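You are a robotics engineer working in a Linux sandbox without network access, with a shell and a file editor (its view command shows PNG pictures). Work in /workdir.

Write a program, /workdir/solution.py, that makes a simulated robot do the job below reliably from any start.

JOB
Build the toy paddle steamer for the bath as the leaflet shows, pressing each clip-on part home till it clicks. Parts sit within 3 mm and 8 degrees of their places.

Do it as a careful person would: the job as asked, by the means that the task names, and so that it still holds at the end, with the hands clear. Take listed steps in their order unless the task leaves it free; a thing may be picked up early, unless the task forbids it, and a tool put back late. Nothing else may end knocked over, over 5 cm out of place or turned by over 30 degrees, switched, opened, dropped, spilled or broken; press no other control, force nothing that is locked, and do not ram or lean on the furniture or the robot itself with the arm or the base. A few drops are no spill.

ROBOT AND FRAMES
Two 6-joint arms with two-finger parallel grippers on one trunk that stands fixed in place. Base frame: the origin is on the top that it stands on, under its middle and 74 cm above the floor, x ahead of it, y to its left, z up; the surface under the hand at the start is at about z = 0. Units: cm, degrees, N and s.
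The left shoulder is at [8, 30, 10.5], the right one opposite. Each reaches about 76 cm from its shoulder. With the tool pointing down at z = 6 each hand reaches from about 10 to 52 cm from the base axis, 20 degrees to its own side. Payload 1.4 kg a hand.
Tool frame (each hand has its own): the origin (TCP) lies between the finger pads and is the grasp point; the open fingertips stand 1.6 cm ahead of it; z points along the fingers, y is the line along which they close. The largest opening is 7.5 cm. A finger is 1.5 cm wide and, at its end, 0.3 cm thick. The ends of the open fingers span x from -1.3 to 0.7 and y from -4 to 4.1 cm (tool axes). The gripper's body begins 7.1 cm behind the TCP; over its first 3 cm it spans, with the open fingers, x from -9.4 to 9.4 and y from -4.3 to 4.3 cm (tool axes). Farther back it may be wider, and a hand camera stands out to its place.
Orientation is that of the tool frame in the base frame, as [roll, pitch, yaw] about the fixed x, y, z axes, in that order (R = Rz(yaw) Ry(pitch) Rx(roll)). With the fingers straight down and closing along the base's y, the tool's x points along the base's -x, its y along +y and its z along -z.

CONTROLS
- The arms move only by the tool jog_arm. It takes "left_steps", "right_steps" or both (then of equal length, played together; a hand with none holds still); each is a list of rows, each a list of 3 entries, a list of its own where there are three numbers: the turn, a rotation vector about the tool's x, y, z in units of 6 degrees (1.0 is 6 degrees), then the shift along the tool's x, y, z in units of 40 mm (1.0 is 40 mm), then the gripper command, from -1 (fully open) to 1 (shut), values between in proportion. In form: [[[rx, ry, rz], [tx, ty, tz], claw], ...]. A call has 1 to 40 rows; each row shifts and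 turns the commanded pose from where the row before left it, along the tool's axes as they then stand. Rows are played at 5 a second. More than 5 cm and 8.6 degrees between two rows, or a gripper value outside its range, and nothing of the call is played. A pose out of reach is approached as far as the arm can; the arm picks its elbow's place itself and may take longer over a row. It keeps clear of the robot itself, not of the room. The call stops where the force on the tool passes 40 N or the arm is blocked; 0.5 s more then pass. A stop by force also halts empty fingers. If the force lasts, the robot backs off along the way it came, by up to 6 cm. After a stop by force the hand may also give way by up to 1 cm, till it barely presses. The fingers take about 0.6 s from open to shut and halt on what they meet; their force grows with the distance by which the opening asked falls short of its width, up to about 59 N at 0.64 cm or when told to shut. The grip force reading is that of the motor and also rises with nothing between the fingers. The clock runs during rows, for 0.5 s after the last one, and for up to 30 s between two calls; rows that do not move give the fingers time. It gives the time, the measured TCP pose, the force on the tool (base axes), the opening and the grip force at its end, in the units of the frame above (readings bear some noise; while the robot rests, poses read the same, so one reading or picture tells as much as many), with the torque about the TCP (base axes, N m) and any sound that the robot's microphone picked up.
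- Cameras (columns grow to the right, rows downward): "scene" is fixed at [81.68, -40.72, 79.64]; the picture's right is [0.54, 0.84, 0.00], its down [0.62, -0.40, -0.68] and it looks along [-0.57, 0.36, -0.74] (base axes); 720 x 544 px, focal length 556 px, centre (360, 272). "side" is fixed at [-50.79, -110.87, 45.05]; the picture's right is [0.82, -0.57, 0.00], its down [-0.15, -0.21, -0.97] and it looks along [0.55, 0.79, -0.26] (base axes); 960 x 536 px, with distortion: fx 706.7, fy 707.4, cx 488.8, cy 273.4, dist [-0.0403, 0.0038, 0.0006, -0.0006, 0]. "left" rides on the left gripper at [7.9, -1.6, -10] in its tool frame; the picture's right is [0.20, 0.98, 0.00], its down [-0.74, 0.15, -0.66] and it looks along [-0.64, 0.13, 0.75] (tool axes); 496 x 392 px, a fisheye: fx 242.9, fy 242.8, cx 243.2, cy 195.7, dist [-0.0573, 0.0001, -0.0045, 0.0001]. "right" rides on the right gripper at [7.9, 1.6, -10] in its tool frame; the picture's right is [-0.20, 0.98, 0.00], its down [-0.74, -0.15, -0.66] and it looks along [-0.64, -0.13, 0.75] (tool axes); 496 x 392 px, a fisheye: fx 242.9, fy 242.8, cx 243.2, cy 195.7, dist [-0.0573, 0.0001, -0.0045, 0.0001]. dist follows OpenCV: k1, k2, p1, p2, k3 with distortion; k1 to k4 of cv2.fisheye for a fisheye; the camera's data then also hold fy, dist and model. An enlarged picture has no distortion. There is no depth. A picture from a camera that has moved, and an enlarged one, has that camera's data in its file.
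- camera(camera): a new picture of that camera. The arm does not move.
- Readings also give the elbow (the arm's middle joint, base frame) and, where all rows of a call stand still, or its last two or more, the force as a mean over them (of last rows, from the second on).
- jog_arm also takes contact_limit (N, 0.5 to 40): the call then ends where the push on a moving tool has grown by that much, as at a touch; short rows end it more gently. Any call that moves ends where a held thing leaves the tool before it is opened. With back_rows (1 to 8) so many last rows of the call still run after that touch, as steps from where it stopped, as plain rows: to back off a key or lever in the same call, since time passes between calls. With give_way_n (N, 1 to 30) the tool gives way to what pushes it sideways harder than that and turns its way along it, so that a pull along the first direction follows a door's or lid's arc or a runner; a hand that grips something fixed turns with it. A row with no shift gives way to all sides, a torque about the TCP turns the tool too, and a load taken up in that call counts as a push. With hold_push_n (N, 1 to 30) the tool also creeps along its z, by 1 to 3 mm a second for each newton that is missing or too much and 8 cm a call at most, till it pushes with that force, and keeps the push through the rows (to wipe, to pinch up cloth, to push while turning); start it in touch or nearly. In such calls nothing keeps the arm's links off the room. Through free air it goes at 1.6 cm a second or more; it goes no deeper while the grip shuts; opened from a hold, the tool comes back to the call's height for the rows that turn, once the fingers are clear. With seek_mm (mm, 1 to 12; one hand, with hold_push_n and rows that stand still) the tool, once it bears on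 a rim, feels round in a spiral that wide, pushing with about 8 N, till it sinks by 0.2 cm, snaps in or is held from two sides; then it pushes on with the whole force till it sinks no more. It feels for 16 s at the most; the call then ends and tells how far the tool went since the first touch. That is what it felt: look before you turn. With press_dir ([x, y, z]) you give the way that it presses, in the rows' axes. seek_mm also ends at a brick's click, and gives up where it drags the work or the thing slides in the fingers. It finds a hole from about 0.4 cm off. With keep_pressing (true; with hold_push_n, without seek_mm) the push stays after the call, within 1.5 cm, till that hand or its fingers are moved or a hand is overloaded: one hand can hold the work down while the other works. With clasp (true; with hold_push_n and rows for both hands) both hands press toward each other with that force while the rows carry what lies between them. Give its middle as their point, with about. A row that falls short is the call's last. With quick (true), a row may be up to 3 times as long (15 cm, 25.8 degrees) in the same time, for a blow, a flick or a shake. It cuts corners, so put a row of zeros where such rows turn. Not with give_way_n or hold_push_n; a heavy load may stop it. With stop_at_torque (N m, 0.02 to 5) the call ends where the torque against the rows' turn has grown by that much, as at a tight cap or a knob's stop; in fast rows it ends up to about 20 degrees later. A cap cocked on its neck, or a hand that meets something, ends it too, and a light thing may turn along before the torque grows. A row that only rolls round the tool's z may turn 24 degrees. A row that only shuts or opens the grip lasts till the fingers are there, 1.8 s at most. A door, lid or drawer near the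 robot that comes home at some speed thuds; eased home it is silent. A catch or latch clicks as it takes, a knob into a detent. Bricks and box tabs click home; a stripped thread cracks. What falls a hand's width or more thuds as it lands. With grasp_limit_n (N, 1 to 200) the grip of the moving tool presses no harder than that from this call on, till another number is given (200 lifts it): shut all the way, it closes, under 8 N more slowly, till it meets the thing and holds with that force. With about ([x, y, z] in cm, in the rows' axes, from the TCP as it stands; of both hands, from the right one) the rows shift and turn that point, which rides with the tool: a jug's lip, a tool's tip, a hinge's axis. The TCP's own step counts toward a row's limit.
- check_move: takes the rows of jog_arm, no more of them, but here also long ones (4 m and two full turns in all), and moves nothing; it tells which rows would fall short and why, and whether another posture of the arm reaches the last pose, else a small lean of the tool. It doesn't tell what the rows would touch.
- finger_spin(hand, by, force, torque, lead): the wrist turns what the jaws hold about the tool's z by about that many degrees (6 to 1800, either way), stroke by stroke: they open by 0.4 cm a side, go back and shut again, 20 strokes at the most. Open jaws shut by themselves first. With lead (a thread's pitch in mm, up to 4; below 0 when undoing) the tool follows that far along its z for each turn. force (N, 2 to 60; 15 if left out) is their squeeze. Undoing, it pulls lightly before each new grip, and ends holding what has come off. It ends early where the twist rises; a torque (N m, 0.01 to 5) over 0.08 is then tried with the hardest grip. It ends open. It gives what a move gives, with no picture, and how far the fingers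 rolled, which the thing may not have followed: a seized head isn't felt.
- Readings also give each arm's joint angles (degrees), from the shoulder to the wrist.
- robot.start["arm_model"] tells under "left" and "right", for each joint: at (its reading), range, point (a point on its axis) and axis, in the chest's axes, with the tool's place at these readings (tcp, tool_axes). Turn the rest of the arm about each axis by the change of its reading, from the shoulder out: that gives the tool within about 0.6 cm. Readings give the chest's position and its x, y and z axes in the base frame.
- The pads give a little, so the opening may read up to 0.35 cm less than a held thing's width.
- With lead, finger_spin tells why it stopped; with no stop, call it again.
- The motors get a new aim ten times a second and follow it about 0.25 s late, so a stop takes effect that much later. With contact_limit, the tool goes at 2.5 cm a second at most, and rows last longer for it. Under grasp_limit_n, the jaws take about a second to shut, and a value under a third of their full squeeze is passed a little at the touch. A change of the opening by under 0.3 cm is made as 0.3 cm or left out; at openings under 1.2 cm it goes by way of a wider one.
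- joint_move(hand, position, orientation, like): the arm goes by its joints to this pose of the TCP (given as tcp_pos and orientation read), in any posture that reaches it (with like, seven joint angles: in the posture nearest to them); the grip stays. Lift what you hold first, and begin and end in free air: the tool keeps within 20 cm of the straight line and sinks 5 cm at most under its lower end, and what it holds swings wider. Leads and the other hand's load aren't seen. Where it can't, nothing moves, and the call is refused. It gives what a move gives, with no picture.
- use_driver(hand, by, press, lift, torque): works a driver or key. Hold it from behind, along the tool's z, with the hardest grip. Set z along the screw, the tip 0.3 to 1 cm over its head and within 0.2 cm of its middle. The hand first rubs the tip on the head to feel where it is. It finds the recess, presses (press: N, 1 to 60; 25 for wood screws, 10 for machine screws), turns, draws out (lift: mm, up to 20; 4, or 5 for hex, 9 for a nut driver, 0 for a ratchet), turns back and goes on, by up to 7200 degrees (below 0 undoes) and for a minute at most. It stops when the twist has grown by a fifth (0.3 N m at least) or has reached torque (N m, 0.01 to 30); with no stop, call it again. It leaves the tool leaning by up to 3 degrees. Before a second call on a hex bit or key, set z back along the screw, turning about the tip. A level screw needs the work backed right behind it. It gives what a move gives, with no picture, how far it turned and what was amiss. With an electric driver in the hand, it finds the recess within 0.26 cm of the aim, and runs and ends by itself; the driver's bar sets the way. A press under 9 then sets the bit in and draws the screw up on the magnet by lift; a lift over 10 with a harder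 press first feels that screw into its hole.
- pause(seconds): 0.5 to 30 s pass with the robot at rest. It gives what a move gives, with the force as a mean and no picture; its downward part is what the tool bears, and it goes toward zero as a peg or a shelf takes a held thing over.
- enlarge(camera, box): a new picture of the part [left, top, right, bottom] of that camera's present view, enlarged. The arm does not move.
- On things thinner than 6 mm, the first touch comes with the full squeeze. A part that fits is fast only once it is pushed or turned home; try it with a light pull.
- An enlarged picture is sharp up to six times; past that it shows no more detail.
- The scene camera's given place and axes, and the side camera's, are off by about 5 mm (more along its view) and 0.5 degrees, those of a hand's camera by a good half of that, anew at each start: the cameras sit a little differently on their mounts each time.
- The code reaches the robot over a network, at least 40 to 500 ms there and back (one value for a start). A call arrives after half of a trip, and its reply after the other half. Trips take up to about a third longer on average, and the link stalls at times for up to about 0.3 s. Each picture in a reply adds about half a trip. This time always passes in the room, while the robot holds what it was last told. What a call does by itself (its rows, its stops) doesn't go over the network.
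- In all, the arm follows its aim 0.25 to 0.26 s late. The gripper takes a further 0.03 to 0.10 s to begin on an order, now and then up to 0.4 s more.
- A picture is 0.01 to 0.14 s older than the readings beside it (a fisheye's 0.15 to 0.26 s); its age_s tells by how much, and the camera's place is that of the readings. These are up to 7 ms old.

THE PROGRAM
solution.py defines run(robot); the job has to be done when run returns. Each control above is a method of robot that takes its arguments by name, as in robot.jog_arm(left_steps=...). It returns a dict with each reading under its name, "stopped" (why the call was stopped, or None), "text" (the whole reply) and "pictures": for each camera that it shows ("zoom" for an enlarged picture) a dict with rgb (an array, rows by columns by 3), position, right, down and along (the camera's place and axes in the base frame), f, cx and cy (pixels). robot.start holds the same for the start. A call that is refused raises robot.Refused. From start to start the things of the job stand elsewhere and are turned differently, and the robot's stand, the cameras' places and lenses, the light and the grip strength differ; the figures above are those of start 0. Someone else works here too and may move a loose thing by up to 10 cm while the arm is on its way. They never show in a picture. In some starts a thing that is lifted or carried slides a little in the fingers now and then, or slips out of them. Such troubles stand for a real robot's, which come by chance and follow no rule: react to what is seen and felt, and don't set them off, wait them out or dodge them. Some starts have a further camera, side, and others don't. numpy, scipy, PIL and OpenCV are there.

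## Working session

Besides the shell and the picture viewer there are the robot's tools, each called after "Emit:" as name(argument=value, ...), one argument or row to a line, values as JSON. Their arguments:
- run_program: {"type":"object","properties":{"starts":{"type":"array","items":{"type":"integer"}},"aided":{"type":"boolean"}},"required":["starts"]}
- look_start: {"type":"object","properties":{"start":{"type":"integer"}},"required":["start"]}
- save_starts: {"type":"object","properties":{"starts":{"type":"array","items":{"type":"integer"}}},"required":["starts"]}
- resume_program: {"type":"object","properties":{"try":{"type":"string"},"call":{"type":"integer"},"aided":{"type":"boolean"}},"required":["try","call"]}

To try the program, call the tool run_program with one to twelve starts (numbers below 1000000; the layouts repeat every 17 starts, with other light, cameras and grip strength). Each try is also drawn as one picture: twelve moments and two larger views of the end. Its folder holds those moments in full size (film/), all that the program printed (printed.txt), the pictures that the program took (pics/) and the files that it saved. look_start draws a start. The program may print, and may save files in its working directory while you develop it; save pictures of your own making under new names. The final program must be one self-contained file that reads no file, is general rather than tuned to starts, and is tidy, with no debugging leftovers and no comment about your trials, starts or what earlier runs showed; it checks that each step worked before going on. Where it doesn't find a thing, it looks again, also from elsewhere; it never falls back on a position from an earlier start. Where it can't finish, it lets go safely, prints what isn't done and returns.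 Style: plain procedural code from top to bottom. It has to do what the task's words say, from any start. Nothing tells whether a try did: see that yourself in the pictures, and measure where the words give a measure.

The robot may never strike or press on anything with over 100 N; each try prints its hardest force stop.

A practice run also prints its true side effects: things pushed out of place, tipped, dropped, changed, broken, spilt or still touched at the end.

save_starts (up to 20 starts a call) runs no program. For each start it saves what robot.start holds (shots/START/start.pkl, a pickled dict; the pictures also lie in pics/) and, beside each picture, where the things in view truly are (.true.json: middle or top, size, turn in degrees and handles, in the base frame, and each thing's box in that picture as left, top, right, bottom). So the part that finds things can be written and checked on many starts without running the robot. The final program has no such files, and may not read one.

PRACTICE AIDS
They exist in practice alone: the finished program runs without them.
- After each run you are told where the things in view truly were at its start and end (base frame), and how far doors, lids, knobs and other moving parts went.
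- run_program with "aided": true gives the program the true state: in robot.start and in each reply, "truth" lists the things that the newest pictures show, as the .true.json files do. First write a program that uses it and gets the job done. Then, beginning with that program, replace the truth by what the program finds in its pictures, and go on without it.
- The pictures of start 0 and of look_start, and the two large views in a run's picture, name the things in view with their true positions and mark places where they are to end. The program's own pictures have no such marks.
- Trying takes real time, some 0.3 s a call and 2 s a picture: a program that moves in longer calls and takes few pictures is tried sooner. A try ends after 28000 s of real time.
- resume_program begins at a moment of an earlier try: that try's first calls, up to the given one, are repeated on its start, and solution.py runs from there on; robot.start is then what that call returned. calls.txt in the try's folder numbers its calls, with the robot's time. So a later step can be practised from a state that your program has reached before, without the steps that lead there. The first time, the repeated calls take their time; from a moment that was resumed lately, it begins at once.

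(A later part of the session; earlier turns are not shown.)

```bash
cd /workdir; cat p/60_grasp.py p/80_job.py p/85_dev.py p/90_run.py
```

```text
# ---------------------------------------------------------------- choosing how to take and turn a part

# Where a part may be pinched: the point, the turn about z of the closing line from y, and the width there.
BITES = dict(
    motor=[((0, 0, z), turn, width) for z in (1.6, 2.3) for turn, width in ((0, 2.8), (90, 3.2))],
    ballast=[((0, 0, 1.19), 0, 2.58)],
    shaft=[((0, 0, 0), 90, 1.7)],
    deck=[((0.4, 0, 1.0), 0, 3.93)],
    mast=[((0, 0, 4.5), 0, 1.19), ((0, 0, 7.0), 0, 0.69)],
    lantern=[((0, 0, 2.6), 0, 1.7), ((0, 0, 1.4), 0, 1.37)],
    barrel=[((0, 0, 1.29), 0, 1.7), ((0, 0, 1.75), 0, 1.7)],
    knob=[((0, 0, 2.15), 0, 0.55), ((0, 0, 2.09), 90, 2.8), ((0, 0, 0.75), 90, 1.2), ((0, 0, 0.75), 0, 1.2)],
    cabin=[((x, 0, 1.9), 0, 4.9) for x in (-1.5, 0, 1.5)],
    guard=[((0, 0, 1.1), 0, 2.3), ((0, 0, 2.6), 90, 0.88), ((0, 0, 2.6), 0, 0.88)],
    wheelhouse=[((0, 0, 1.3), 0, 3.38), ((0, 0, 1.3), 90, 2.58)],
    funnel=[((0, 0, 2.3), 0, 2.05), ((0, 0, 3.4), 0, 2.09)],
    ring=[((0, 0, 0.39), 0, 2.59)],
    roof=[((0, 0, 0.42), 0, 3.58)],
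    basket=[((0, 0, 0.9), 0, 2.28)],
    flag=[((0, 0, 1.1), turn, 1.39) for turn in (0, 30, -30, 45, -45, 60, -60)])

# Points of the finger's pad in the tool's x and z, and how far each lies from the pad's edge.
PADS = ((0, 0.65, 0.62), (0, 1.0, 0.33), (0.28, 1.0, 0.33), (-0.55, 1.0, 0.33), (0.42, 1.14, 0.19), (-0.05, 1.14, 0.19),
        (-0.62, 1.14, 0.19))
ROOM_TO_TAKE, ROOM_TO_LEAVE = 1.0, 0.6
HOVER, RUN_UP = 0.35, 1.2


@cache
def grasps(kind):
    """The tool's poses in the part's frame, the width that each holds, and a price for being less sure."""
    found = []
    for point, turn, width in BITES[kind]:
        for half in (0,) if kind in ROUND else (0, 180):
            for a in range(0, 360, 5):
                R = rz(turn + half) @ ry(a)
                found += [(pose(R, point - R @ (x, 0, z)), width, 0.22 / inset + 0.15 / width) for x, z, inset in PADS]
    return tuple(np.array(column) for column in zip(*found))


@cache
def twins(kind):
    """The moves of a part in its own frame that make no difference to it."""
    turns = SYMMETRIES[kind]
    if kind in ROUND:
        turns = [R @ rz(a) for R in turns for a in range(0, 360, 15)]
    middle = SHAPES[kind]["middle"] * (0, 0, 1)
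    return np.array([pose(R, middle - R @ middle) for R in turns])


def levelled(kind, T):
    """T, with a part that spins freely spun so that a line to close along is level."""
    if kind == "shaft":
        return T @ pose(ry(np.degrees(np.arctan2(T[2, 0], T[2, 2]))))
    if kind in ROUND:
        return T @ pose(rz(np.degrees(np.arctan2(T[2, 1], T[2, 0]))))
    return T


def hand_prices(arm, field, tools, openings, lift):
    """The price of having the hand at each pose and of lifting it from there; infinite where it can't be done."""
    q, prices = posture(arm, tools), np.full(len(tools), np.inf)
    k = np.flatnonzero(leeway(q) > 1)
    free = np.minimum(leeway(q[k]), leeway(posture(arm, shift(0, 0, lift) @ tools[k])))
    fits = (free > 1) & (hand_clearance(field, tools[k], openings[k], HAND[:16]) > 0.04)
    k, free = k[fits], free[fits]
    gap = np.minimum(hand_clearance(field, tools[k], openings[k]), arm_clearance(field, frames_of(arm, q[k])))
    k, free, gap = k[gap > 0.04], free[gap > 0.04], gap[gap > 0.04]
    far = np.maximum(norm(tools[k, :2, 3] - arm["shoulder"][:2, 3]) - 40, 0)
    prices[k] = 0.06 / gap + 2.5 / (free + 2) + 0.004 * far ** 2 + 0.4 * (1 + tools[k, 2, 2])
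    return prices


def seating_prices(arm, tools, point):
    """What is added where a part is to be seated at the point: for a low view, and for a push that bends the wrist."""
    sight = unit(point - (tools @ mount(arm))[:, :3, 3])
    lever = jacobian(arm, np.tile(point, (len(tools), 1)), posture(arm, tools))[:, 2, 3:]
    return 2.5 * (1 + sight[:, 2]) ** 2 + (lever ** 2).sum(1) / 200


def grip_prices(world, field, kind, poses, step=None):
    """For poses of a part that differ only in place and heading: the price of each grasp with each hand.

    With a step, the poses are on its seat. Gives the prices and the twins that they hold for, by pose, hand and grasp.
    """
    G, width, price = grasps(kind)
    lift, spare = (step["entry"] + HOVER + RUN_UP, ROOM_TO_LEAVE) if step else (2.0, ROOM_TO_TAKE)
    T = (poses[0] @ twins(kind))[:, None] @ G
    twin, g = np.nonzero((T[..., 2, 2] < -0.2) & (np.abs(T[..., 2, 1]) < 0.6))
    T = T[twin, g]
    floor = apply(poses[0], SHAPES[kind]["V"])[:, 2].min()
    own = hand_clearance(own_field(kind, poses[0], -99 if step or len(poses) == 1 else floor), T, width[g] + ROOM_TO_TAKE)
    twin, g, T, own = (a[own > 0.03] for a in (twin, g, T, own))
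    base = price[g] * (1.5 if step else 1) + (T[:, 2, 1] / 0.45) ** 2 + 0.02 / own
    prices, best = np.full((len(poses), 2, len(G)), np.inf, np.float32), np.zeros((len(poses), 2, len(G)), np.int8)
    for s, P in enumerate(poses):
        tools = P @ inv(poses[0]) @ T
        for h, arm in enumerate(world["arms"].values()):
            total = base + hand_prices(arm, field, tools, width[g] + spare, lift)
            order = np.flatnonzero(total < np.inf)
            if step:
                total[order] += seating_prices(arm, tools[order], P[:3, 3])
            order = order[np.argsort(-total[order])]
            prices[s, h, g[order]], best[s, h, g[order]] = total[order], twin[order]
    return prices, best


# The directions in a part's frame that point up when it lies on its side.
LYING = dict(knob=[(0, 1, -0.225)], flag=[(0.225, 1, 0), (0.225, -1, 0)], lantern=[(1, 0, 0.065)],
             wheelhouse=[(0, 1, 0), (1, 0, 0)], cabin=[(0, 1, 0), (0, -1, 0)], guard=[(0, 1, 0)], motor=[(0, 1, 0)],
             shaft=[], deck=[], ring=[])


def rests(kind):
    """The ways in which a part can stand or lie on a flat top at z = 0: upright first."""
    V, middle = SHAPES[kind]["V"], SHAPES[kind]["middle"] * (0, 0, 1)
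    turns = [turn_between(unit(up), UP) for up in [UP] + LYING.get(kind, [(1, 0, 0)])]
    return [levelled(kind, pose(R, -np.r_[(R @ middle)[:2], (V @ R[2]).min()])) for R in turns]


def free_spots(world, field, kind, shunned, number=9):
    """Flat, empty places on the board or the table where a part can be set down, spread well apart and from a point."""
    ring = RINGS[min(np.searchsorted(RINGS * CELL, SHAPES[kind]["radius"] + 1.2), len(RINGS) - 1)]
    high = field["layers"][..., list(RINGS).index(ring)]
    low = cv2.erode(world["ground"], np.ones((2 * ring + 1, 2 * ring + 1), np.uint8))
    tall = cv2.distanceTransform((field["layers"][..., 0] < 1.8).astype(np.uint8), cv2.DIST_L2, 3) * CELL
    i, j = (5 * a for a in np.nonzero(((high - low < 0.02) & (high < 1))[::5, ::5]))
    spots = np.c_[CORNER + CELL * (np.c_[i, j] + 0.5), high[i, j]]
    reach = np.array([norm(spots[:, :2] - arm["shoulder"][:2, 3]) for arm in world["arms"].values()]).min(0)
    worth = np.minimum(tall[i, j], 7) - 0.25 * np.abs(reach - 34) + 2 * spots[:, 2]
    worth[(spots[:, 0] < 12) | (spots[:, 0] > 52) | (np.abs(apply(inv(world["boat"]), spots)[:, 0]) > 37)] = -99
    worth[tall[i, j] < SHAPES[kind]["radius"] + 1] = -99
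    if shunned is not None:
        worth[norm(spots - shunned) < 12] = -99
    chosen = []
    while len(chosen) < number and len(worth) and worth.max() > -50:
        chosen.append(spots[worth.argmax()])
        worth[norm(spots - chosen[-1]) < 8] = -99
    return chosen


def stopovers(world, field, part, step, aside):
    """Yields groups of poses in which a part may be let go on its way, each with the step if they are on its pin."""
    kind = part["kind"]
    full = 360 // min(len(SYMMETRIES[kind]), 2)
    if kind in ("knob", "flag") and not aside:
        yield [seat_of(world, step) @ pose(rz(a)) for a in range(15, full, 15)], step
    spots = free_spots(world, field, kind, middle_of(kind, part["T"]) if aside else None)
    for k, rest in enumerate(rests(kind) if spots else ()):
        headings = range(0, 360, 20) if k else (0, 7) if kind in ROUND else range(0, full, 20)
        yield [pose(rz(a), spot) @ rest for spot in spots for a in headings], None


def plan_move(world, part, step, aside=False):
    """The first move of the cheapest way to get a part to its seat, with stopovers where they help; or nothing.

    With aside, the part is only to be put out of the way, ready for its step.
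    """
    kind, field = part["kind"], room(world, part)
    ends, steps, start = [seat_of(world, step)], [step], levelled(kind, part["T"])
    (take,), (taken,) = grip_prices(world, field, kind, [start])
    prices, placed = grip_prices(world, room(world, part, step) if aside else field, kind, ends, step)
    take, first = take + part["failed"], prices + (np.inf if aside else 0)
    if np.isinf(take.min()):
        return None
    for poses, on_pin in stopovers(world, field, part, step, aside):
        if (take + first).min() < (5 if len(ends) == 1 else 11):
            break
        ends, steps = ends + poses, steps + [on_pin] * len(poses)
        prices, placed = (np.concatenate(both) for both in
                          zip((prices, placed), grip_prices(world, field, kind, poses, on_pin)))
        first = np.concatenate([prices[:1], prices[1:] + np.inf])
        for _ in range(3):
            first[1:] = prices[1:] + 0.5 + (prices[1:] + first.min(0)).min((1, 2), keepdims=True)
        first[0] += np.inf if aside else 0
    total = take + first
    s, h, g = np.unravel_index(total.argmin(), total.shape)
    if np.isinf(total[s, h, g]):
        return None
    note("plan", kind, "take %.2f (best %.2f) put %.2f total %.2f (seat best %.2f)" % (take[h, g], take.min(), prices[s, h, g], total[s, h, g], prices[0].min()), "h", h, "g", g // 504, g // 7 % 72 * 5, g % 7, "end", s, len(ends), ends[s][:3, 3], ends[s][2, 2])  #DEV
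    return dict(part=part, arm=list(world["arms"].values())[h], grasp=grasps(kind)[0][g], width=grasps(kind)[1][g],
                start=start @ twins(kind)[taken[h, g]], end=ends[s] @ twins(kind)[placed[s, h, g]],
                step=steps[s], last=s == 0, price=total[s, h, g], arms=list(world["arms"].values()))


def seat_of(world, step):
    """The pose in which the step's part is home."""
    return world["boat"] @ shift(*step["seat"])


def take_price(world, part, field):
    return grip_prices(world, field, part["kind"], [levelled(part["kind"], part["T"])])[0].min()
# ---------------------------------------------------------------- the job

def last_step(part):
    return [step for step in LEAFLET if step["kind"] == part["kind"]][-1]


def save_from_the_boat(world, step):
    """Moves the later parts aside that the growing boat would make hard to take."""
    for part in loose_parts(world):
        x, y, _ = apply(inv(world["boat"]), middle_of(part["kind"], part["T"]))
        if part["kind"] != step["kind"] and abs(x) < 18 and -12 < y and part["moves"] < 3:
            later = take_price(world, part, room(world, part, last_step(part)))
            if later > 3 and later > take_price(world, part, room(world, part)) + 1.2:
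                move = plan_move(world, part, last_step(part), True)
                if move:
                    carry(world, move)


def clear_the_way(world, part, step, price):
    """Moves a loose part aside that keeps this one from being put on for less than the price. Tells if there was one."""
    ends = middle_of(part["kind"], part["T"]), seat_of(world, step)[:3, 3]
    near = [(norm(ends - middle_of(p["kind"], p["T"])).min() - SHAPES[p["kind"]]["radius"], p)
            for p in loose_parts(world) if p is not part and p["moves"] < 3]
    near = [p for distance, p in sorted(near, key=lambda pair: pair[0])[:5] if distance < 13]
    for gone in [[p] for p in near] + [near]:
        rest = dict(world, parts=[p for p in world["parts"] if not any(p is other for other in gone)])
        freed = plan_move(rest, part, step)
        for other in gone if freed and freed["price"] < price else ():
            move = plan_move(world, other, last_step(other), True)
            if move:
                carry(world, move)
                return True
    return False


def find_again(world, part):
    """Looks for a part whose place isn't known: round its last place first, then everywhere."""
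    kind = part["kind"]
    note("FIND", kind, part["last"])  #DEV
    for choice in range(2 * (part["last"] is not None)):
        if part["T"] is None:
            point = np.r_[part["last"][:2], min(part["last"][2], room(world)["layers"][cells(CORNER, CELLS, part["last"])][0] + 1)]
            arm = view_from_above(world, point, 6, choice)
            score, _, T = identify(world, arm, [kind], point, 2.5, True)
            if score > GOOD:
                part["T"] = T
            else:
                scan(world, arm, True)
                follow_leads(world)
    for lookouts in (LOOKOUTS, MORE_LOOKOUTS):
        for arm in world["arms"].values():
            if part["T"] is None:
                survey(world, arm, lookouts, True)
                follow_leads(world)


def inspect(world, part, choice):
    """Renews the poses of a part and its neighbours from a clear view."""
    point = middle_of(part["kind"], part["T"])
    arm = view_from_above(world, point, SHAPES[part["kind"]]["radius"], choice)
    look_round(world, arm, point, part)
    look_at(world, arm, part, 0.8)


def do_step(world, step):
    """Gets a part of the step's kind onto its seat. Gives that part, or nothing."""
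    looks = searches = 0
    for _ in range(8):
        for part in missing(world):
            if part["last"] is not None or part["kind"] == step["kind"] and searches < 2:
                searches += part["kind"] == step["kind"]
                find_again(world, part)
                part["last"] = None
        parts = [part for part in loose_parts(world) if part["kind"] == step["kind"]]
        if not parts and searches >= 2:
            return None
        moves = [move for move in (plan_move(world, part, step) for part in parts) if move]
        move = min(moves, key=lambda m: m["price"], default=None)
        price = move["price"] if move else np.inf
        if price > 11 and any(clear_the_way(world, part, step, min(price - 3, 30)) for part in parts):
            continue
        if move:
            carry(world, move)
            if move["part"]["seated"]:
                return move["part"]
        elif parts and looks < 3:
            note("NO PLAN", step["kind"])  #DEV
            inspect(world, parts[looks % len(parts)], looks)
            looks += 1
        elif parts:
            return None
    return None
import pickle
np.set_printoptions(precision=2, suppress=True, linewidth=200)
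DEV = dict(n=0, world=None, t0=time.time(), show=True)


def note(*a):
    w = DEV["world"]
    t = max(arm["reply"]["time_s"] for arm in w["arms"].values()) if w else 0
    with open("log.txt", "a") as f:
        print("%6.1f #%d c%.0f" % (t, DEV.get("call", 0), time.process_time()), *["%.2f" % x if isinstance(x, float) else x for x in a], file=f)


def show(tag, view, bodies, others=()):
    if not DEV["show"]:
        return
    im = np.clip(view["image"] @ np.linalg.inv(OPPONENT).T, 0, 255).astype(np.uint8)
    if len(bodies):
        p = edge_points(view, bodies, others, 400)
        if len(p["uv"]):
            w, s = edge_peaks(view, p, 3)
            for uv, ok in zip(p["uv"] + .5, (s * np.exp(-.5 * (w / .8) ** 2)).sum(1) > .1):
                cv2.rectangle(im, (int(uv[0]), int(uv[1])), (int(uv[0]) + 1, int(uv[1]) + 1), (0, 255, 0) if ok else (255, 0, 255), -1)
    DEV["n"] += 1
    os.makedirs("d", exist_ok=True)
    cv2.imwrite("d/%03d_%s.jpg" % (DEV["n"], tag), im[:, :, ::-1], [cv2.IMWRITE_JPEG_QUALITY, 85])
    note("   pic", DEV["n"], tag)


def keep(tag, view, others=(), **data):
    names = {id(s): k for k, s in SHAPES.items()}; names.update({id(FINGERS[1]): 1, id(FINGERS[-1]): -1, id(PALM): "palm"})
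    os.makedirs("k", exist_ok=True); DEV["k"] = DEV.get("k", 0) + 1
    pickle.dump(dict(data, png=cv2.imencode(".png", DEV["rgb"])[1], view={k: v for k, v in view.items() if k != "image"}, call=DEV.get("call"),
                     others=[(names[id(s)], T) for s, T in others]), open("k/%03d_%s.pkl" % (DEV["k"], tag), "wb"))


def save(world, name="world.pkl"):
    robot = world["robot"]; world["call"] = DEV.get("call", 0); note("saved", name, "call", world["call"])
    for a in list(world["arms"].values()) + [world]: a["robot"] = None
    pickle.dump(world, open(name, "wb"))
    for a in list(world["arms"].values()) + [world]: a["robot"] = robot


def restore(robot, path):
    world = DEV["world"] = pickle.load(open(path, "rb"))
    world["robot"] = robot; robot.n = world.get("call", 0); world.setdefault("clicks", 0)
    for a in world["arms"].values(): a["robot"] = robot; a["world"] = world
    for p in world["parts"]: p.setdefault("moves", 0); p.setdefault("last", None); p["failed"] = 0
    return world


class Spy:
    """Logs what is unusual in the replies and keeps the truth."""
    KNOWN = ("tcp_pos", "orientation", "wrist_", "finger_gap", "gripper_force", "joint", "elbow", "chest", "time_s", "of its own", "mean force", "stops so far")

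    def __init__(self, robot):
        self.robot, self.start, self.Refused, self.n = robot, robot.start, robot.Refused, 0

    def __getattr__(self, name):
        def call(**k):
            r = getattr(self.robot, name)(**k)
            self.n += 1; DEV["call"] = self.n
            if "truth" in r: DEV["truth"] = r["truth"]
            odd = [l[:200] for l in r["text"].splitlines() if l.strip() and not any(x in l for x in self.KNOWN) and not l.startswith(("truth", "picture"))]
            keys = [x for x in r if x not in ("stopped", "text", "pictures", "truth") and not any(y in x for y in self.KNOWN)]
            if odd or keys or r["stopped"]: note("ODD", name, self.n, odd, keys, r["stopped"])
            return r
        return call
def run(robot):
    world = {}
    DEV["world"] = world; world["arms"] = {"left": dict(reply=robot.start)}  #DEV
    if RESUME: world = restore(robot, RESUME[0])  #DEV
    if not RESUME and not set_up(robot, world):
        return
    for k, step in enumerate(LEAFLET):
        if RESUME and not RESUME[1] <= k < RESUME[2]: continue  #DEV
        save(world, "w%02d.pkl" % k)  #DEV
        note("STEP", k, step["kind"])  #DEV
        if not any(part["seated"] and part["kind"] == step["onto"] for part in world["parts"]):
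            continue
        if step["kind"] in ("motor", "cabin", "guard"):
            save_from_the_boat(world, step)
        clicks = world["clicks"]
        try: part = do_step(world, step)
        except Exception:
            import traceback; note(traceback.format_exc()); print("CRASH in step", k); return
        note("RESULT", step["kind"], bool(part), "clicks", world["clicks"] - clicks)  #DEV
        if part and world["clicks"] == clicks and k > 2:
            note("PRESS RESULT", step["kind"], press_home(world, part))
        if not part:
            print("not done", step["kind"])
    save(world, "w19.pkl")  #DEV
    for arm in world["arms"].values():
        travel(world, arm, own_side(arm, PARK))
```

```bash
cd /workdir; cat p/50_look.py p/55_survey.py
```

```text
# ---------------------------------------------------------------- looking, and learning where the hands truly are

PICTURE_AGE = 0.3


def jaws(arm):
    """The shapes and poses of the two fingers, the palm and what the hand holds."""
    T = tool(arm)
    held = [(SHAPES[arm["held"]["kind"]], T @ arm["held"]["grip"])] if arm["held"] else []
    return [(finger, T @ shift(0, side * arm["gap"] / 2, 0)) for side, finger in FINGERS.items()] + [(PALM, T)] + held


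def bodies(world, without=None):
    """The shapes and poses of the parts whose places are known."""
    return [(SHAPES[part["kind"]], part["T"]) for part in world["parts"] if part["T"] is not None and part is not without]


def camera(arm):
    return tool(arm) @ mount(arm)


def hand_view(arm, point, radius):
    """An enlarged picture of the hand's camera that shows radius cm round the point."""
    lens, X = arm["lens"], apply(inv(camera(arm)), point)
    size, off = np.array(lens["rgb"].shape[1::-1]), np.arctan2(norm(X[:2]), X[2])
    half = np.clip(lens["f"] * np.arctan(radius / norm(X)), 41, size.min() / 2 - 10)
    middle = [lens["cx"], lens["cy"]] + lens["f"] * off * (1 + lens["dist"][0] * off ** 2) * unit(X[:2])
    middle = np.clip(middle, half + 1, size - half - 1)
    time.sleep(PICTURE_AGE * arm.pop("moved", False))
    reply = arm["robot"].enlarge(camera=arm["hand"], box=[int(v) for v in np.r_[middle - half, middle + half]])
    DEV["rgb"] = reply["pictures"]["zoom"]["rgb"]  #DEV
    return make_view(reply["pictures"]["zoom"], camera(arm))


def find_mount(arm):
    """Finds the camera's place on the hand from the outlines of the open fingers. Tells whether they showed well."""
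    view, T = hand_view(arm, apply(tool(arm), [-1, 0, -1]), 8), tool(arm)
    pieces, palm = [(finger, inv(T) @ M) for finger, M in jaws(arm)[:2]], jaws(arm)[2:]
    best = max((fit([view], pieces, T @ shift(*start), spread(0.001, 0.4), reach, palm, np.zeros(3), T, rounds=4)
                for start in ((0, 0, 0), (0.25, 0, -0.3), (-0.25, 0, 0.3)) for reach in (0.4, 0.15)),
               key=lambda result: result["support"])
    note("mount", arm["hand"], best["support"], (inv(T) @ best["T"])[:3, 3])  #DEV
    show("mount", view, [(f, best["T"] @ M) for f, M in pieces])  #DEV
    if best["support"] > 0.45:
        arm["errors"][MOUNT][3:] -= (inv(T) @ best["T"])[:3, 3]
    return best["support"] > 0.45


def camera_shift(arm, errors, reference, local):
    """How the camera that these errors give lies off a reference pose, and how that changes with each error."""
    def off(e):
        return difference(frames_of(arm, errors=e)[6] @ mount(arm, e), reference, local)

    here = off(errors)
    return here, np.array([off(errors + 1e-5 * step) - here for step in np.eye(24)]).T / 1e-5


def locate(world, arm, view, landmarks, point, start=HERE):
    """Corrects the arm's errors and the view's pose by fitting landmarks near the point. Tells whether they fitted."""
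    before, local = arm["errors"], apply(inv(view["T"]), point)
    floor = np.linalg.inv(spread(0.04, 0.015))
    H = camera_shift(arm, before, view["T"], local)[1]
    expected = H @ arm["doubt"] @ H.T + floor
    prior, reach = np.linalg.inv(expected), min(2 * np.sqrt(np.trace(expected[3:, 3:])), 1.2)
    others = jaws(arm) + [body for body in bodies(world) if not any(body[1] is T for _, T in landmarks)]
    result = dict(support=-1)
    for wide in (reach, 0.5 * reach, 2 * reach):
        if result["support"] < 0.68:
            T = fit([view], landmarks, start, prior, wide, others, point, HERE, 400, 2 + (wide > 0.4))["T"]
            result = max(result, fit([view], landmarks, T, prior, 0.1, others, point, HERE, 700, 1),
                         key=lambda r: r["support"])
    d = difference(result["T"], HERE, point)
    note("locate", arm["hand"], "reach %.2f support %.2f n %d" % (reach, result["support"], result["points"]),  #DEV
         np.degrees(d[:3]), d[3:], "chi %.1f" % (d @ prior @ d))  #DEV
    show("locate", view, [(s, result["T"] @ T) for s, T in landmarks], others)  #DEV
    if result["support"] < 0.55 or result["points"] < 60 or d @ prior @ d > 80:
        return False
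    view["T"] = inv(result["T"]) @ view["T"]
    for _ in range(3):
        off, H = camera_shift(arm, arm["errors"], view["T"], local)
        expected = H @ arm["doubt"] @ H.T + floor
        gain = arm["doubt"] @ H.T @ np.linalg.inv(expected)
        arm["errors"] = before + gain @ (H @ (arm["errors"] - before) - off)
    learnt = expected - np.linalg.inv(np.linalg.inv(expected) + result["data"])
    arm["doubt"] = arm["doubt"] - gain @ learnt @ gain.T
    return True


def at_height(view, uv, z):
    """The points at this height that the pixels show."""
    ray = rays(view, uv) @ view["T"][:3, :3].T
    return view["T"][:3, 3] + ray * (z - view["T"][2, 3]) / np.minimum(ray[..., 2:], -1e-3)


def gaze(arm, point, distance, lean, sway=0, roll=0, aside=0):
    """The posture at which the camera looks at the point from this far, or by some degrees past the fingers."""
    outward = np.degrees(np.arctan2(*(point - arm["shoulder"][:3, 3])[1::-1]))
    R = rz(outward) @ ry(90 - lean) @ rz(sway) @ rx(roll) @ TOOL[:3, :3]
    return posture(arm, pose(R, point - R @ apply(mount(arm), rx(aside) @ [0, 0, distance])))


def all_pixels(view):
    return np.moveaxis(np.indices(view["size"][::-1])[::-1], 0, -1)


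def shown(view, kind, T, others):
    """The share of a part that is in the picture and not hidden by the others."""
    X = apply(inv(view["T"]) @ T, skin(kind)[:100])
    return (in_picture(view, pixels(view, X)) & (cast(view, others, pixels(view, X))[0] > X[:, 2])).mean()


def spot_hull(arm):
    """Looks for the hull from where the hand is. Gives the view and the hull's pose in it, if it is found."""
    view = hand_view(arm, apply(camera(arm), [0, 0, 30]), 40)
    X = at_height(view, all_pixels(view), 3)
    blue = likeness(view["image"], "blue") * (np.abs(X[..., :2] - (40, 0)) < (22, 45)).all(-1)
    point = X[np.unravel_index(cv2.GaussianBlur(blue, (0, 0), 20).argmax(), blue.shape)]
    view = hand_view(arm, point, 22)
    result = search(view, "hull", point, 9, lambda R: R[:, 2, 2] > 0.94, jaws(arm), depth=4)
    note("hull", result["score"], result["support"])  #DEV
    show("hull", view, [(SHAPES["hull"], result["T"])], jaws(arm))  #DEV
    return view, result["T"] if result["support"] > 0.62 and shown(view, "hull", result["T"], jaws(arm)) > 0.75 else None


def landmarks_of(world):
    """The board and the boat as far as it is built."""
    return [(SHAPES[p["kind"]], p["T"]) for p in world["parts"] if p["seated"]] + [(SHAPES["board"], world["boat"])]


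def calibrate(world, arm):
    """Finds the hull, and learns the arm's errors by looking at it in several postures. Tells whether that worked."""
    mounted, first = False, not world["parts"]
    for base, pitch, roll in ((35, 65, 0), (50, 65, 0), (22, 70, 0), (35, 75, 35), (45, 55, -30), (60, 75, 0), (10, 75, 0)):
        jog(arm, [own_side(arm, [-base, -20, 5, pitch, 0, roll])], WIDEST)
        mounted = mounted or find_mount(arm)
        view, T = spot_hull(arm)
        if T is not None:
            if first:
                world["boat"] = pose(turn_between(T[:3, 2], UP) @ T[:3, :3], np.r_[T[:2, 3], BOARD_TOP])
                world["parts"] = [dict(kind="hull", T=world["boat"].copy(), seated=True)]
                world["ground"] = fixed_heights(world)
            if locate(world, arm, view, landmarks_of(world), world["boat"][:3, 3], T @ inv(world["boat"])):
                break
    else:
        return False
    middle, good = apply(world["boat"], [0, 0, 2]), 0
    for distance, lean, sway, roll in ((29, 18, 0, 0), (28, 18, 20, 60), (28, 20, -20, -60), (26, 30, 0, 0),
                                       (26, 20, -20, 25), (26, 20, 20, -25)):
        q = gaze(arm, middle, distance, lean, sway, roll)
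        if leeway(q) > 0 and good < 4:
            travel(world, arm, q)
            good += locate(world, arm, hand_view(arm, middle, 18), landmarks_of(world), middle)
            arm["located"] = good >= 2
    note("errors", np.degrees(arm["errors"][:9]), arm["errors"][9:12], np.degrees(arm["errors"][18:21]), arm["errors"][21:])  #DEV
    return arm["located"]


# ---------------------------------------------------------------- finding the loose parts

# The colour by which each part is noticed, and the least area of it in cm2; large parts come first.
MARKS = dict(deck=("tan", 40), shaft=("red", 6), cabin=("white", 12), guard=("yellow", 3), motor=("green", 3),
             funnel=("red", 2), roof=("red", 3), wheelhouse=("teal", 2.5), ring=("orange", 1.2), knob=("yellow", 1),
             flag=("purple", 0.8), barrel=("brown", 0.8), lantern=("black", 1), basket=("black", 1.5),
             mast=("white", 1.5), ballast=("steel", 2))
CHART_SCALE = 5
CHART = np.moveaxis(np.mgrid[-54:54:1 / CHART_SCALE, -41:19:1 / CHART_SCALE, 0.6:1][..., 0], 0, -1)
FAINT, GOOD, SURE = 0.33, 0.5, 0.6


def likely(kind, thorough=False):
    """A test of which turns a resting part may have."""
    def test(R):
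        up = R[:, 2]
        if kind == "shaft":
            return np.abs(up[:, 1]) < 0.4
        if thorough or kind in ROUND:
            return np.ones(len(R), bool)
        lying = dict(guard=[1], knob=[1], flag=[1], wheelhouse=[0, 1], ballast=[0]).get(kind, [])
        return (up[:, 2] > 0.85) | (np.abs(up[:, lying]) > 0.85).any(1)
    return test


@cache
def sides(kind):
    """The planes of a part's convex hull, and their distances from its middle."""
    planes = ConvexHull(SHAPES[kind]["V"]).equations
    return planes[:, :3], -planes[:, 3] - planes[:, :3] @ SHAPES[kind]["middle"]


def middle_of(kind, T):
    return apply(T, SHAPES[kind]["middle"])


def rested(world, view, kind, free, others):
    """The fit of a part that rests on the table or board, flat or leaning, if the picture allows it; else nothing."""
    middle, (normals, distances) = middle_of(kind, free["T"]), sides(kind)
    sight = unit(middle - view["T"][:3, 3])
    normals = normals @ free["T"][:3, :3].T
    flat = turn_between(normals[np.argmin(distances + 99 * (normals[:, 2] > -0.98))], -UP)
    ground = cv2.erode(world["ground"], np.ones((3, 3), np.uint8))
    for R, tilt in [(flat, 0.1)] * int(angle(flat) < 12) + [(np.eye(3), 3)]:
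        T = nudge(free["T"], np.r_[rotvec(R), 0, 0, 0], middle)
        for _ in range(3):
            points = apply(T, np.vstack([SHAPES[kind]["V"], skin(kind)[:1500]]))
            gap = (points[:, 2] - ground[cells(CORNER, CELLS, points)]).min()
            T = shift(*np.clip(gap / -min(sight[2], -0.3), -1.5, 1.5) * sight) @ T
        if abs(gap) < 0.1:
            result = fit([view], [(SHAPES[kind], HERE)], T, spread((tilt, tilt, 8), (0.3, 0.3, 0.004)), 0.2, others)
            note("   rested", kind, tilt, "%.2f free %.2f" % (result["support"], free["support"]), "depth %.2f%%" % (100 * (middle_of(kind, result["T"]) - middle) @ sight / norm(middle - view["T"][:3, 3])))  #DEV
            if result["support"] > free["support"] - 0.1:
                return result
    return None


def outline(view, shape, T):
    """The convex outline of a body in the picture."""
    X = apply(inv(view["T"]) @ T, shape["V"])
    return cv2.convexHull(np.clip(pixels(view, X), -3000, 3000).astype(np.int32)) if X[:, 2].max() > 1 else None


def chart(world, arm, view):
    """The view laid flat on the table, and which of its pixels differ from the top and belong to nothing known."""
    free, places = np.ones(view["size"][::-1], np.uint8), apply(world["boat"], CHART)
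    for shape, T in bodies(world) + jaws(arm):
        corners = outline(view, shape, T)
        if corners is not None:
            cv2.fillConvexPoly(free, corners, 0)
    board = edge_points(view, [(SHAPES["board"], world["boat"])], (), 3000)["uv"].astype(int)
    rim = np.zeros_like(free)
    rim[board[:, 1], board[:, 0]] = 1
    free = cv2.erode(free, np.ones((5, 5), np.uint8)) * (1 - cv2.dilate(rim, np.ones((3, 3), np.uint8)))
    uv = project(view, places)
    inside = in_picture(view, uv) & (norm(places - view["T"][:3, 3]) < 2.3 * view["T"][2, 3])
    low = cv2.dilate(world["ground"], np.ones((7, 7), np.uint8))[cells(CORNER, CELLS, places)] < 1.9
    flat = sample(view["image"], uv)
    top = cv2.medianBlur(np.clip(flat * (0.5, 1, 1) + (0, 128, 128), 0, 255).astype(np.uint8), 61)
    top = (top.astype(np.float32) - np.float32([0, 128, 128])) * np.float32([2, 1, 1])
    apart = rise(norm(flat - top) / (top[..., 0] + 30), 0.16, 0.04)
    return flat, apart, (sample(free, uv) > 0) & inside & low


def overlap(world, kind, T):
    """The greatest share of a part at this pose that would lie within another one that is solid."""
    shares = [0]
    for part in world["parts"]:
        if part["T"] is not None and part["kind"] not in ("hull", "deck"):
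            normals, distances = sides(part["kind"])
            points = apply(inv(part["T"]) @ T, skin(kind)[:200]) - SHAPES[part["kind"]]["middle"]
            shares.append((points @ normals.T < distances - 0.1).all(1).mean())
    return max(shares)


def identify(world, arm, kinds, point, reach, thorough=False):
    """Takes a closer look at a point. Gives the score, kind and pose of the part that fits best there."""
    view = hand_view(arm, point, max(SHAPES[kind]["radius"] for kind in kinds) * 1.15 + reach + 0.5)
    others, found = jaws(arm) + bodies(world), [(0, kinds[0], None)]
    for kind in kinds:
        result = search(view, kind, point, reach + 0.35 * SHAPES[kind]["radius"], likely(kind, thorough), others, 1.5)
        if result["points"] > 50 and result["score"] > 0.3:
            resting = rested(world, view, kind, result, others)
            score = result["score"] * (resting["support"] / result["support"] if resting else 0.8)
            T = (resting or result)["T"]
            score *= min(shown(view, kind, T, others) / 0.7, 1) * (1 - min(overlap(world, kind, T), 0.5))
            found.append((score, kind, T))
    score, kind, T = max(found, key=lambda f: f[0])  #DEV
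    note("identify", point, [(k, "%.2f" % s) for s, k, _ in found[1:]])  #DEV
    if score > FAINT: show("%s_%.2f" % (kind, score), view, [(SHAPES[kind], T)], others)  #DEV
    return max(found, key=lambda f: f[0])


def loose_parts(world):
    return [part for part in world["parts"] if part["T"] is not None and not part["seated"]]


def missing(world, kind=None):
    return [part for part in world["parts"]
            if part["T"] is None and "grip" not in part and kind in (None, part["kind"])]


def blurred(image, cm):
    small = cv2.resize(image.astype(np.float32), None, fx=0.5, fy=0.5, interpolation=cv2.INTER_AREA)
    return cv2.resize(cv2.GaussianBlur(small, (0, 0), cm * CHART_SCALE / 2), image.shape[::-1])


def scan(world, arm, thorough=False):
    """Looks for the missing parts in all that the hand's camera sees from where it is. Doubtful finds become leads."""
    view, places = hand_view(arm, apply(camera(arm), [0, -4, 30]), 60), apply(world["boat"], CHART)
    locate(world, arm, view, landmarks_of(world), at_height(view, view["size"] * (0.5, 0.3), 1))
    tried = {colour: np.zeros(CHART.shape[:2], bool) for colour, _ in MARKS.values()}
    flat, apart, free = chart(world, arm, view)
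    for kind, (colour, least) in MARKS.items():
        radius = SHAPES[kind]["radius"]
        for _ in range(3):
            wanted = {part["kind"] for part in missing(world) if thorough or part["kind"] != "mast"}
            if kind not in wanted:
                break
            like = likeness(flat, colour)
            share = blurred(like * (free & ~tried[colour]) * (1 if kind == "deck" else apart), 0.55 * radius)
            if colour in HUES and kind != "deck":
                share -= np.maximum(blurred(like * free, 1.5 * radius) - 0.15, 0)
            point = places[np.unravel_index(share.argmax(), share.shape)]
            if share.max() * 2 * np.pi * (0.55 * radius) ** 2 < 0.6 * least:
                break
            kinds = sorted(k for k in wanted if MARKS[k][0] == colour and SHAPES[k]["radius"] <= radius + 0.7)
            points = [point] + [at_height(view, project(view, point), BOARD_TOP + radius)] * (kind == "mast")
            note("candidate", kind, "share %.2f" % share.max())  #DEV
            score, found, T = max((identify(world, arm, kinds, p, 0.8 + 0.15 * radius, thorough) for p in points),
                                  key=lambda f: f[0])
            if score > SURE:
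                missing(world, found)[0]["T"] = T
                flat, apart, free = chart(world, arm, view)
            else:
                tried[colour] |= norm(places - point) < min(radius, 2.0)
                if score > FAINT:
                    world["leads"].append((score, found, middle_of(found, T)))


# Postures of the left arm for looking over the table; the right arm's are their mirror images.
LOOKOUTS = np.array([(-45, 8, -8, 80, 0, 0), (-5, 8, -8, 80, 0, 0), (25, -5, 5, 82, 0, 0), (-15, -25, 25, 84, 0, 0),
                     (-65, -25, 25, 84, 0, 0)])
MORE_LOOKOUTS = np.array([(-30, 15, -10, 70, 0, 70), (0, 15, -10, 70, 0, 70), (10, 15, -10, 70, 0, -70),
                          (-25, 15, -10, 70, 0, -70), (-55, 0, 5, 75, 0, -70), (-85, -15, 20, 84, 0, 0),
                          (40, -25, 25, 84, 0, 0)])
PARK = np.array([80, -25, 30, 65, 0, 0])


def make_way(world, arm):
    """Parks the other arm."""
    for other in world["arms"].values():
        if other is not arm and np.abs(other["aim"] - own_side(other, PARK)).max() > 5:
            travel(world, other, own_side(other, PARK))


def survey(world, arm, lookouts, thorough=False):
    """Looks for the missing parts from one lookout after another."""
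    for q in lookouts:
        if missing(world):
            make_way(world, arm)
            travel(world, arm, own_side(arm, q), 0)
            scan(world, arm, thorough)


def view_from_above(world, point, size, choice=0):
    """Takes a hand to where its camera has a clear view of a thing of this size at the point. Gives that arm.

    Each higher choice is a view from another side.
    """
    field, options = room(world), []
    for arm in world["arms"].values():
        turns = [(lean, sway, roll) for lean in (5, 15, 30, 45) for sway in (-25, 0, 25) for roll in range(-100, 101, 50)]
        q = np.array([gaze(arm, point, far + size, *turn, 20) for turn in turns for far in (20, 25, 30)])
        q = q[(leeway(q) > 3) & (tool(arm, q)[:, 2, 3] > 13)]
        for posture_, gap in zip(q, clearance_at(arm, field, q, 0) if len(q) else ()):
            eye = (tool(arm, posture_) @ mount(arm))[:3, 3]
            line = point + np.linspace(size + 0.5, 14, 15)[:, None] * unit(eye - point)
            if gap > 1.5:
                price = (0.1 * norm(eye - point) + 3 * abs(unit(eye - point)[2] - 0.8)
                         + 2 * max(1.5 - clearance(field, line, 0), 0))
                options.append([price, unit(eye - point), arm, posture_])
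        options.append([20 + norm(point - arm["shoulder"][:3, 3]), UP, arm, own_side(arm, LOOKOUTS[2 * (point[1] * SIDE[arm["hand"]] > 30)])])
    for _ in range(choice):
        taken = min(options, key=lambda option: option[0])[1]
        for option in options:
            option[0] += 3 * np.exp(-(norm(option[1] - taken) / 0.5) ** 2)
    _, _, arm, q = min(options, key=lambda option: option[0])
    make_way(world, arm)
    travel(world, arm, q, 0)
    locate(world, arm, hand_view(arm, point, 40), landmarks_of(world), point)
    return arm


def follow_leads(world):
    """Takes a close look at each doubtful find, the likeliest first."""
    leads, world["leads"], seen = sorted(world["leads"], key=lambda lead: -lead[0]), [], []
    for score, kind, point in leads:
        known = [middle_of(part["kind"], part["T"]) for part in world["parts"] if part["T"] is not None]
        near = [p for k, p in seen if k == kind]
        if missing(world, kind) and len(near) < 4 and norm(np.array(known + near) - point).min() > 1.5:
            note("lead", kind, score, point)  #DEV
            seen.append((kind, point))
            kinds = sorted({part["kind"] for part in missing(world) if MARKS[part["kind"]][0] == MARKS[kind][0]
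                            and abs(SHAPES[part["kind"]]["radius"] - SHAPES[kind]["radius"]) < 1.5})
            for choice in range(2):
                arm = view_from_above(world, point, SHAPES[kind]["radius"], choice)
                score, found, T = identify(world, arm, kinds, point, 1.2, True)
                if score > GOOD + 0.05 * (choice == 0):
                    missing(world, found)[0]["T"] = T
                if not FAINT < score <= GOOD + 0.05:
                    break


def set_up(robot, world):
    """Learns where the hands, the boat and the parts are. Tells whether the hands and the boat are known."""
    world.update(robot=robot, arms={hand: make_arm(world, robot, hand) for hand in SIDE}, parts=[], boat=None, leads=[], clicks=0)
    left, right = world["arms"].values()
    jog(right, [np.array([0, 0, 5, 70, 0, 0]), own_side(right, PARK)])
    jog(left, [np.array([0, 0, 5, 70, 0, 0])])
    if not calibrate(world, left):
        return False
    world["parts"] += [dict(kind=step["kind"], T=None, seated=False, failed=0, moves=0, last=None) for step in LEAFLET]
    survey(world, left, LOOKOUTS)
    make_way(world, right)
    if not calibrate(world, right):
        return False
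    world["ground"] = fixed_heights(world)
    world["leads"].append((SURE, "mast", apply(world["boat"], MAST_PEG + SHAPES["mast"]["middle"])))
    survey(world, right, LOOKOUTS)
    follow_leads(world)
    for arm in (right, left):
        survey(world, arm, MORE_LOOKOUTS, True)
        follow_leads(world)
    return True
```

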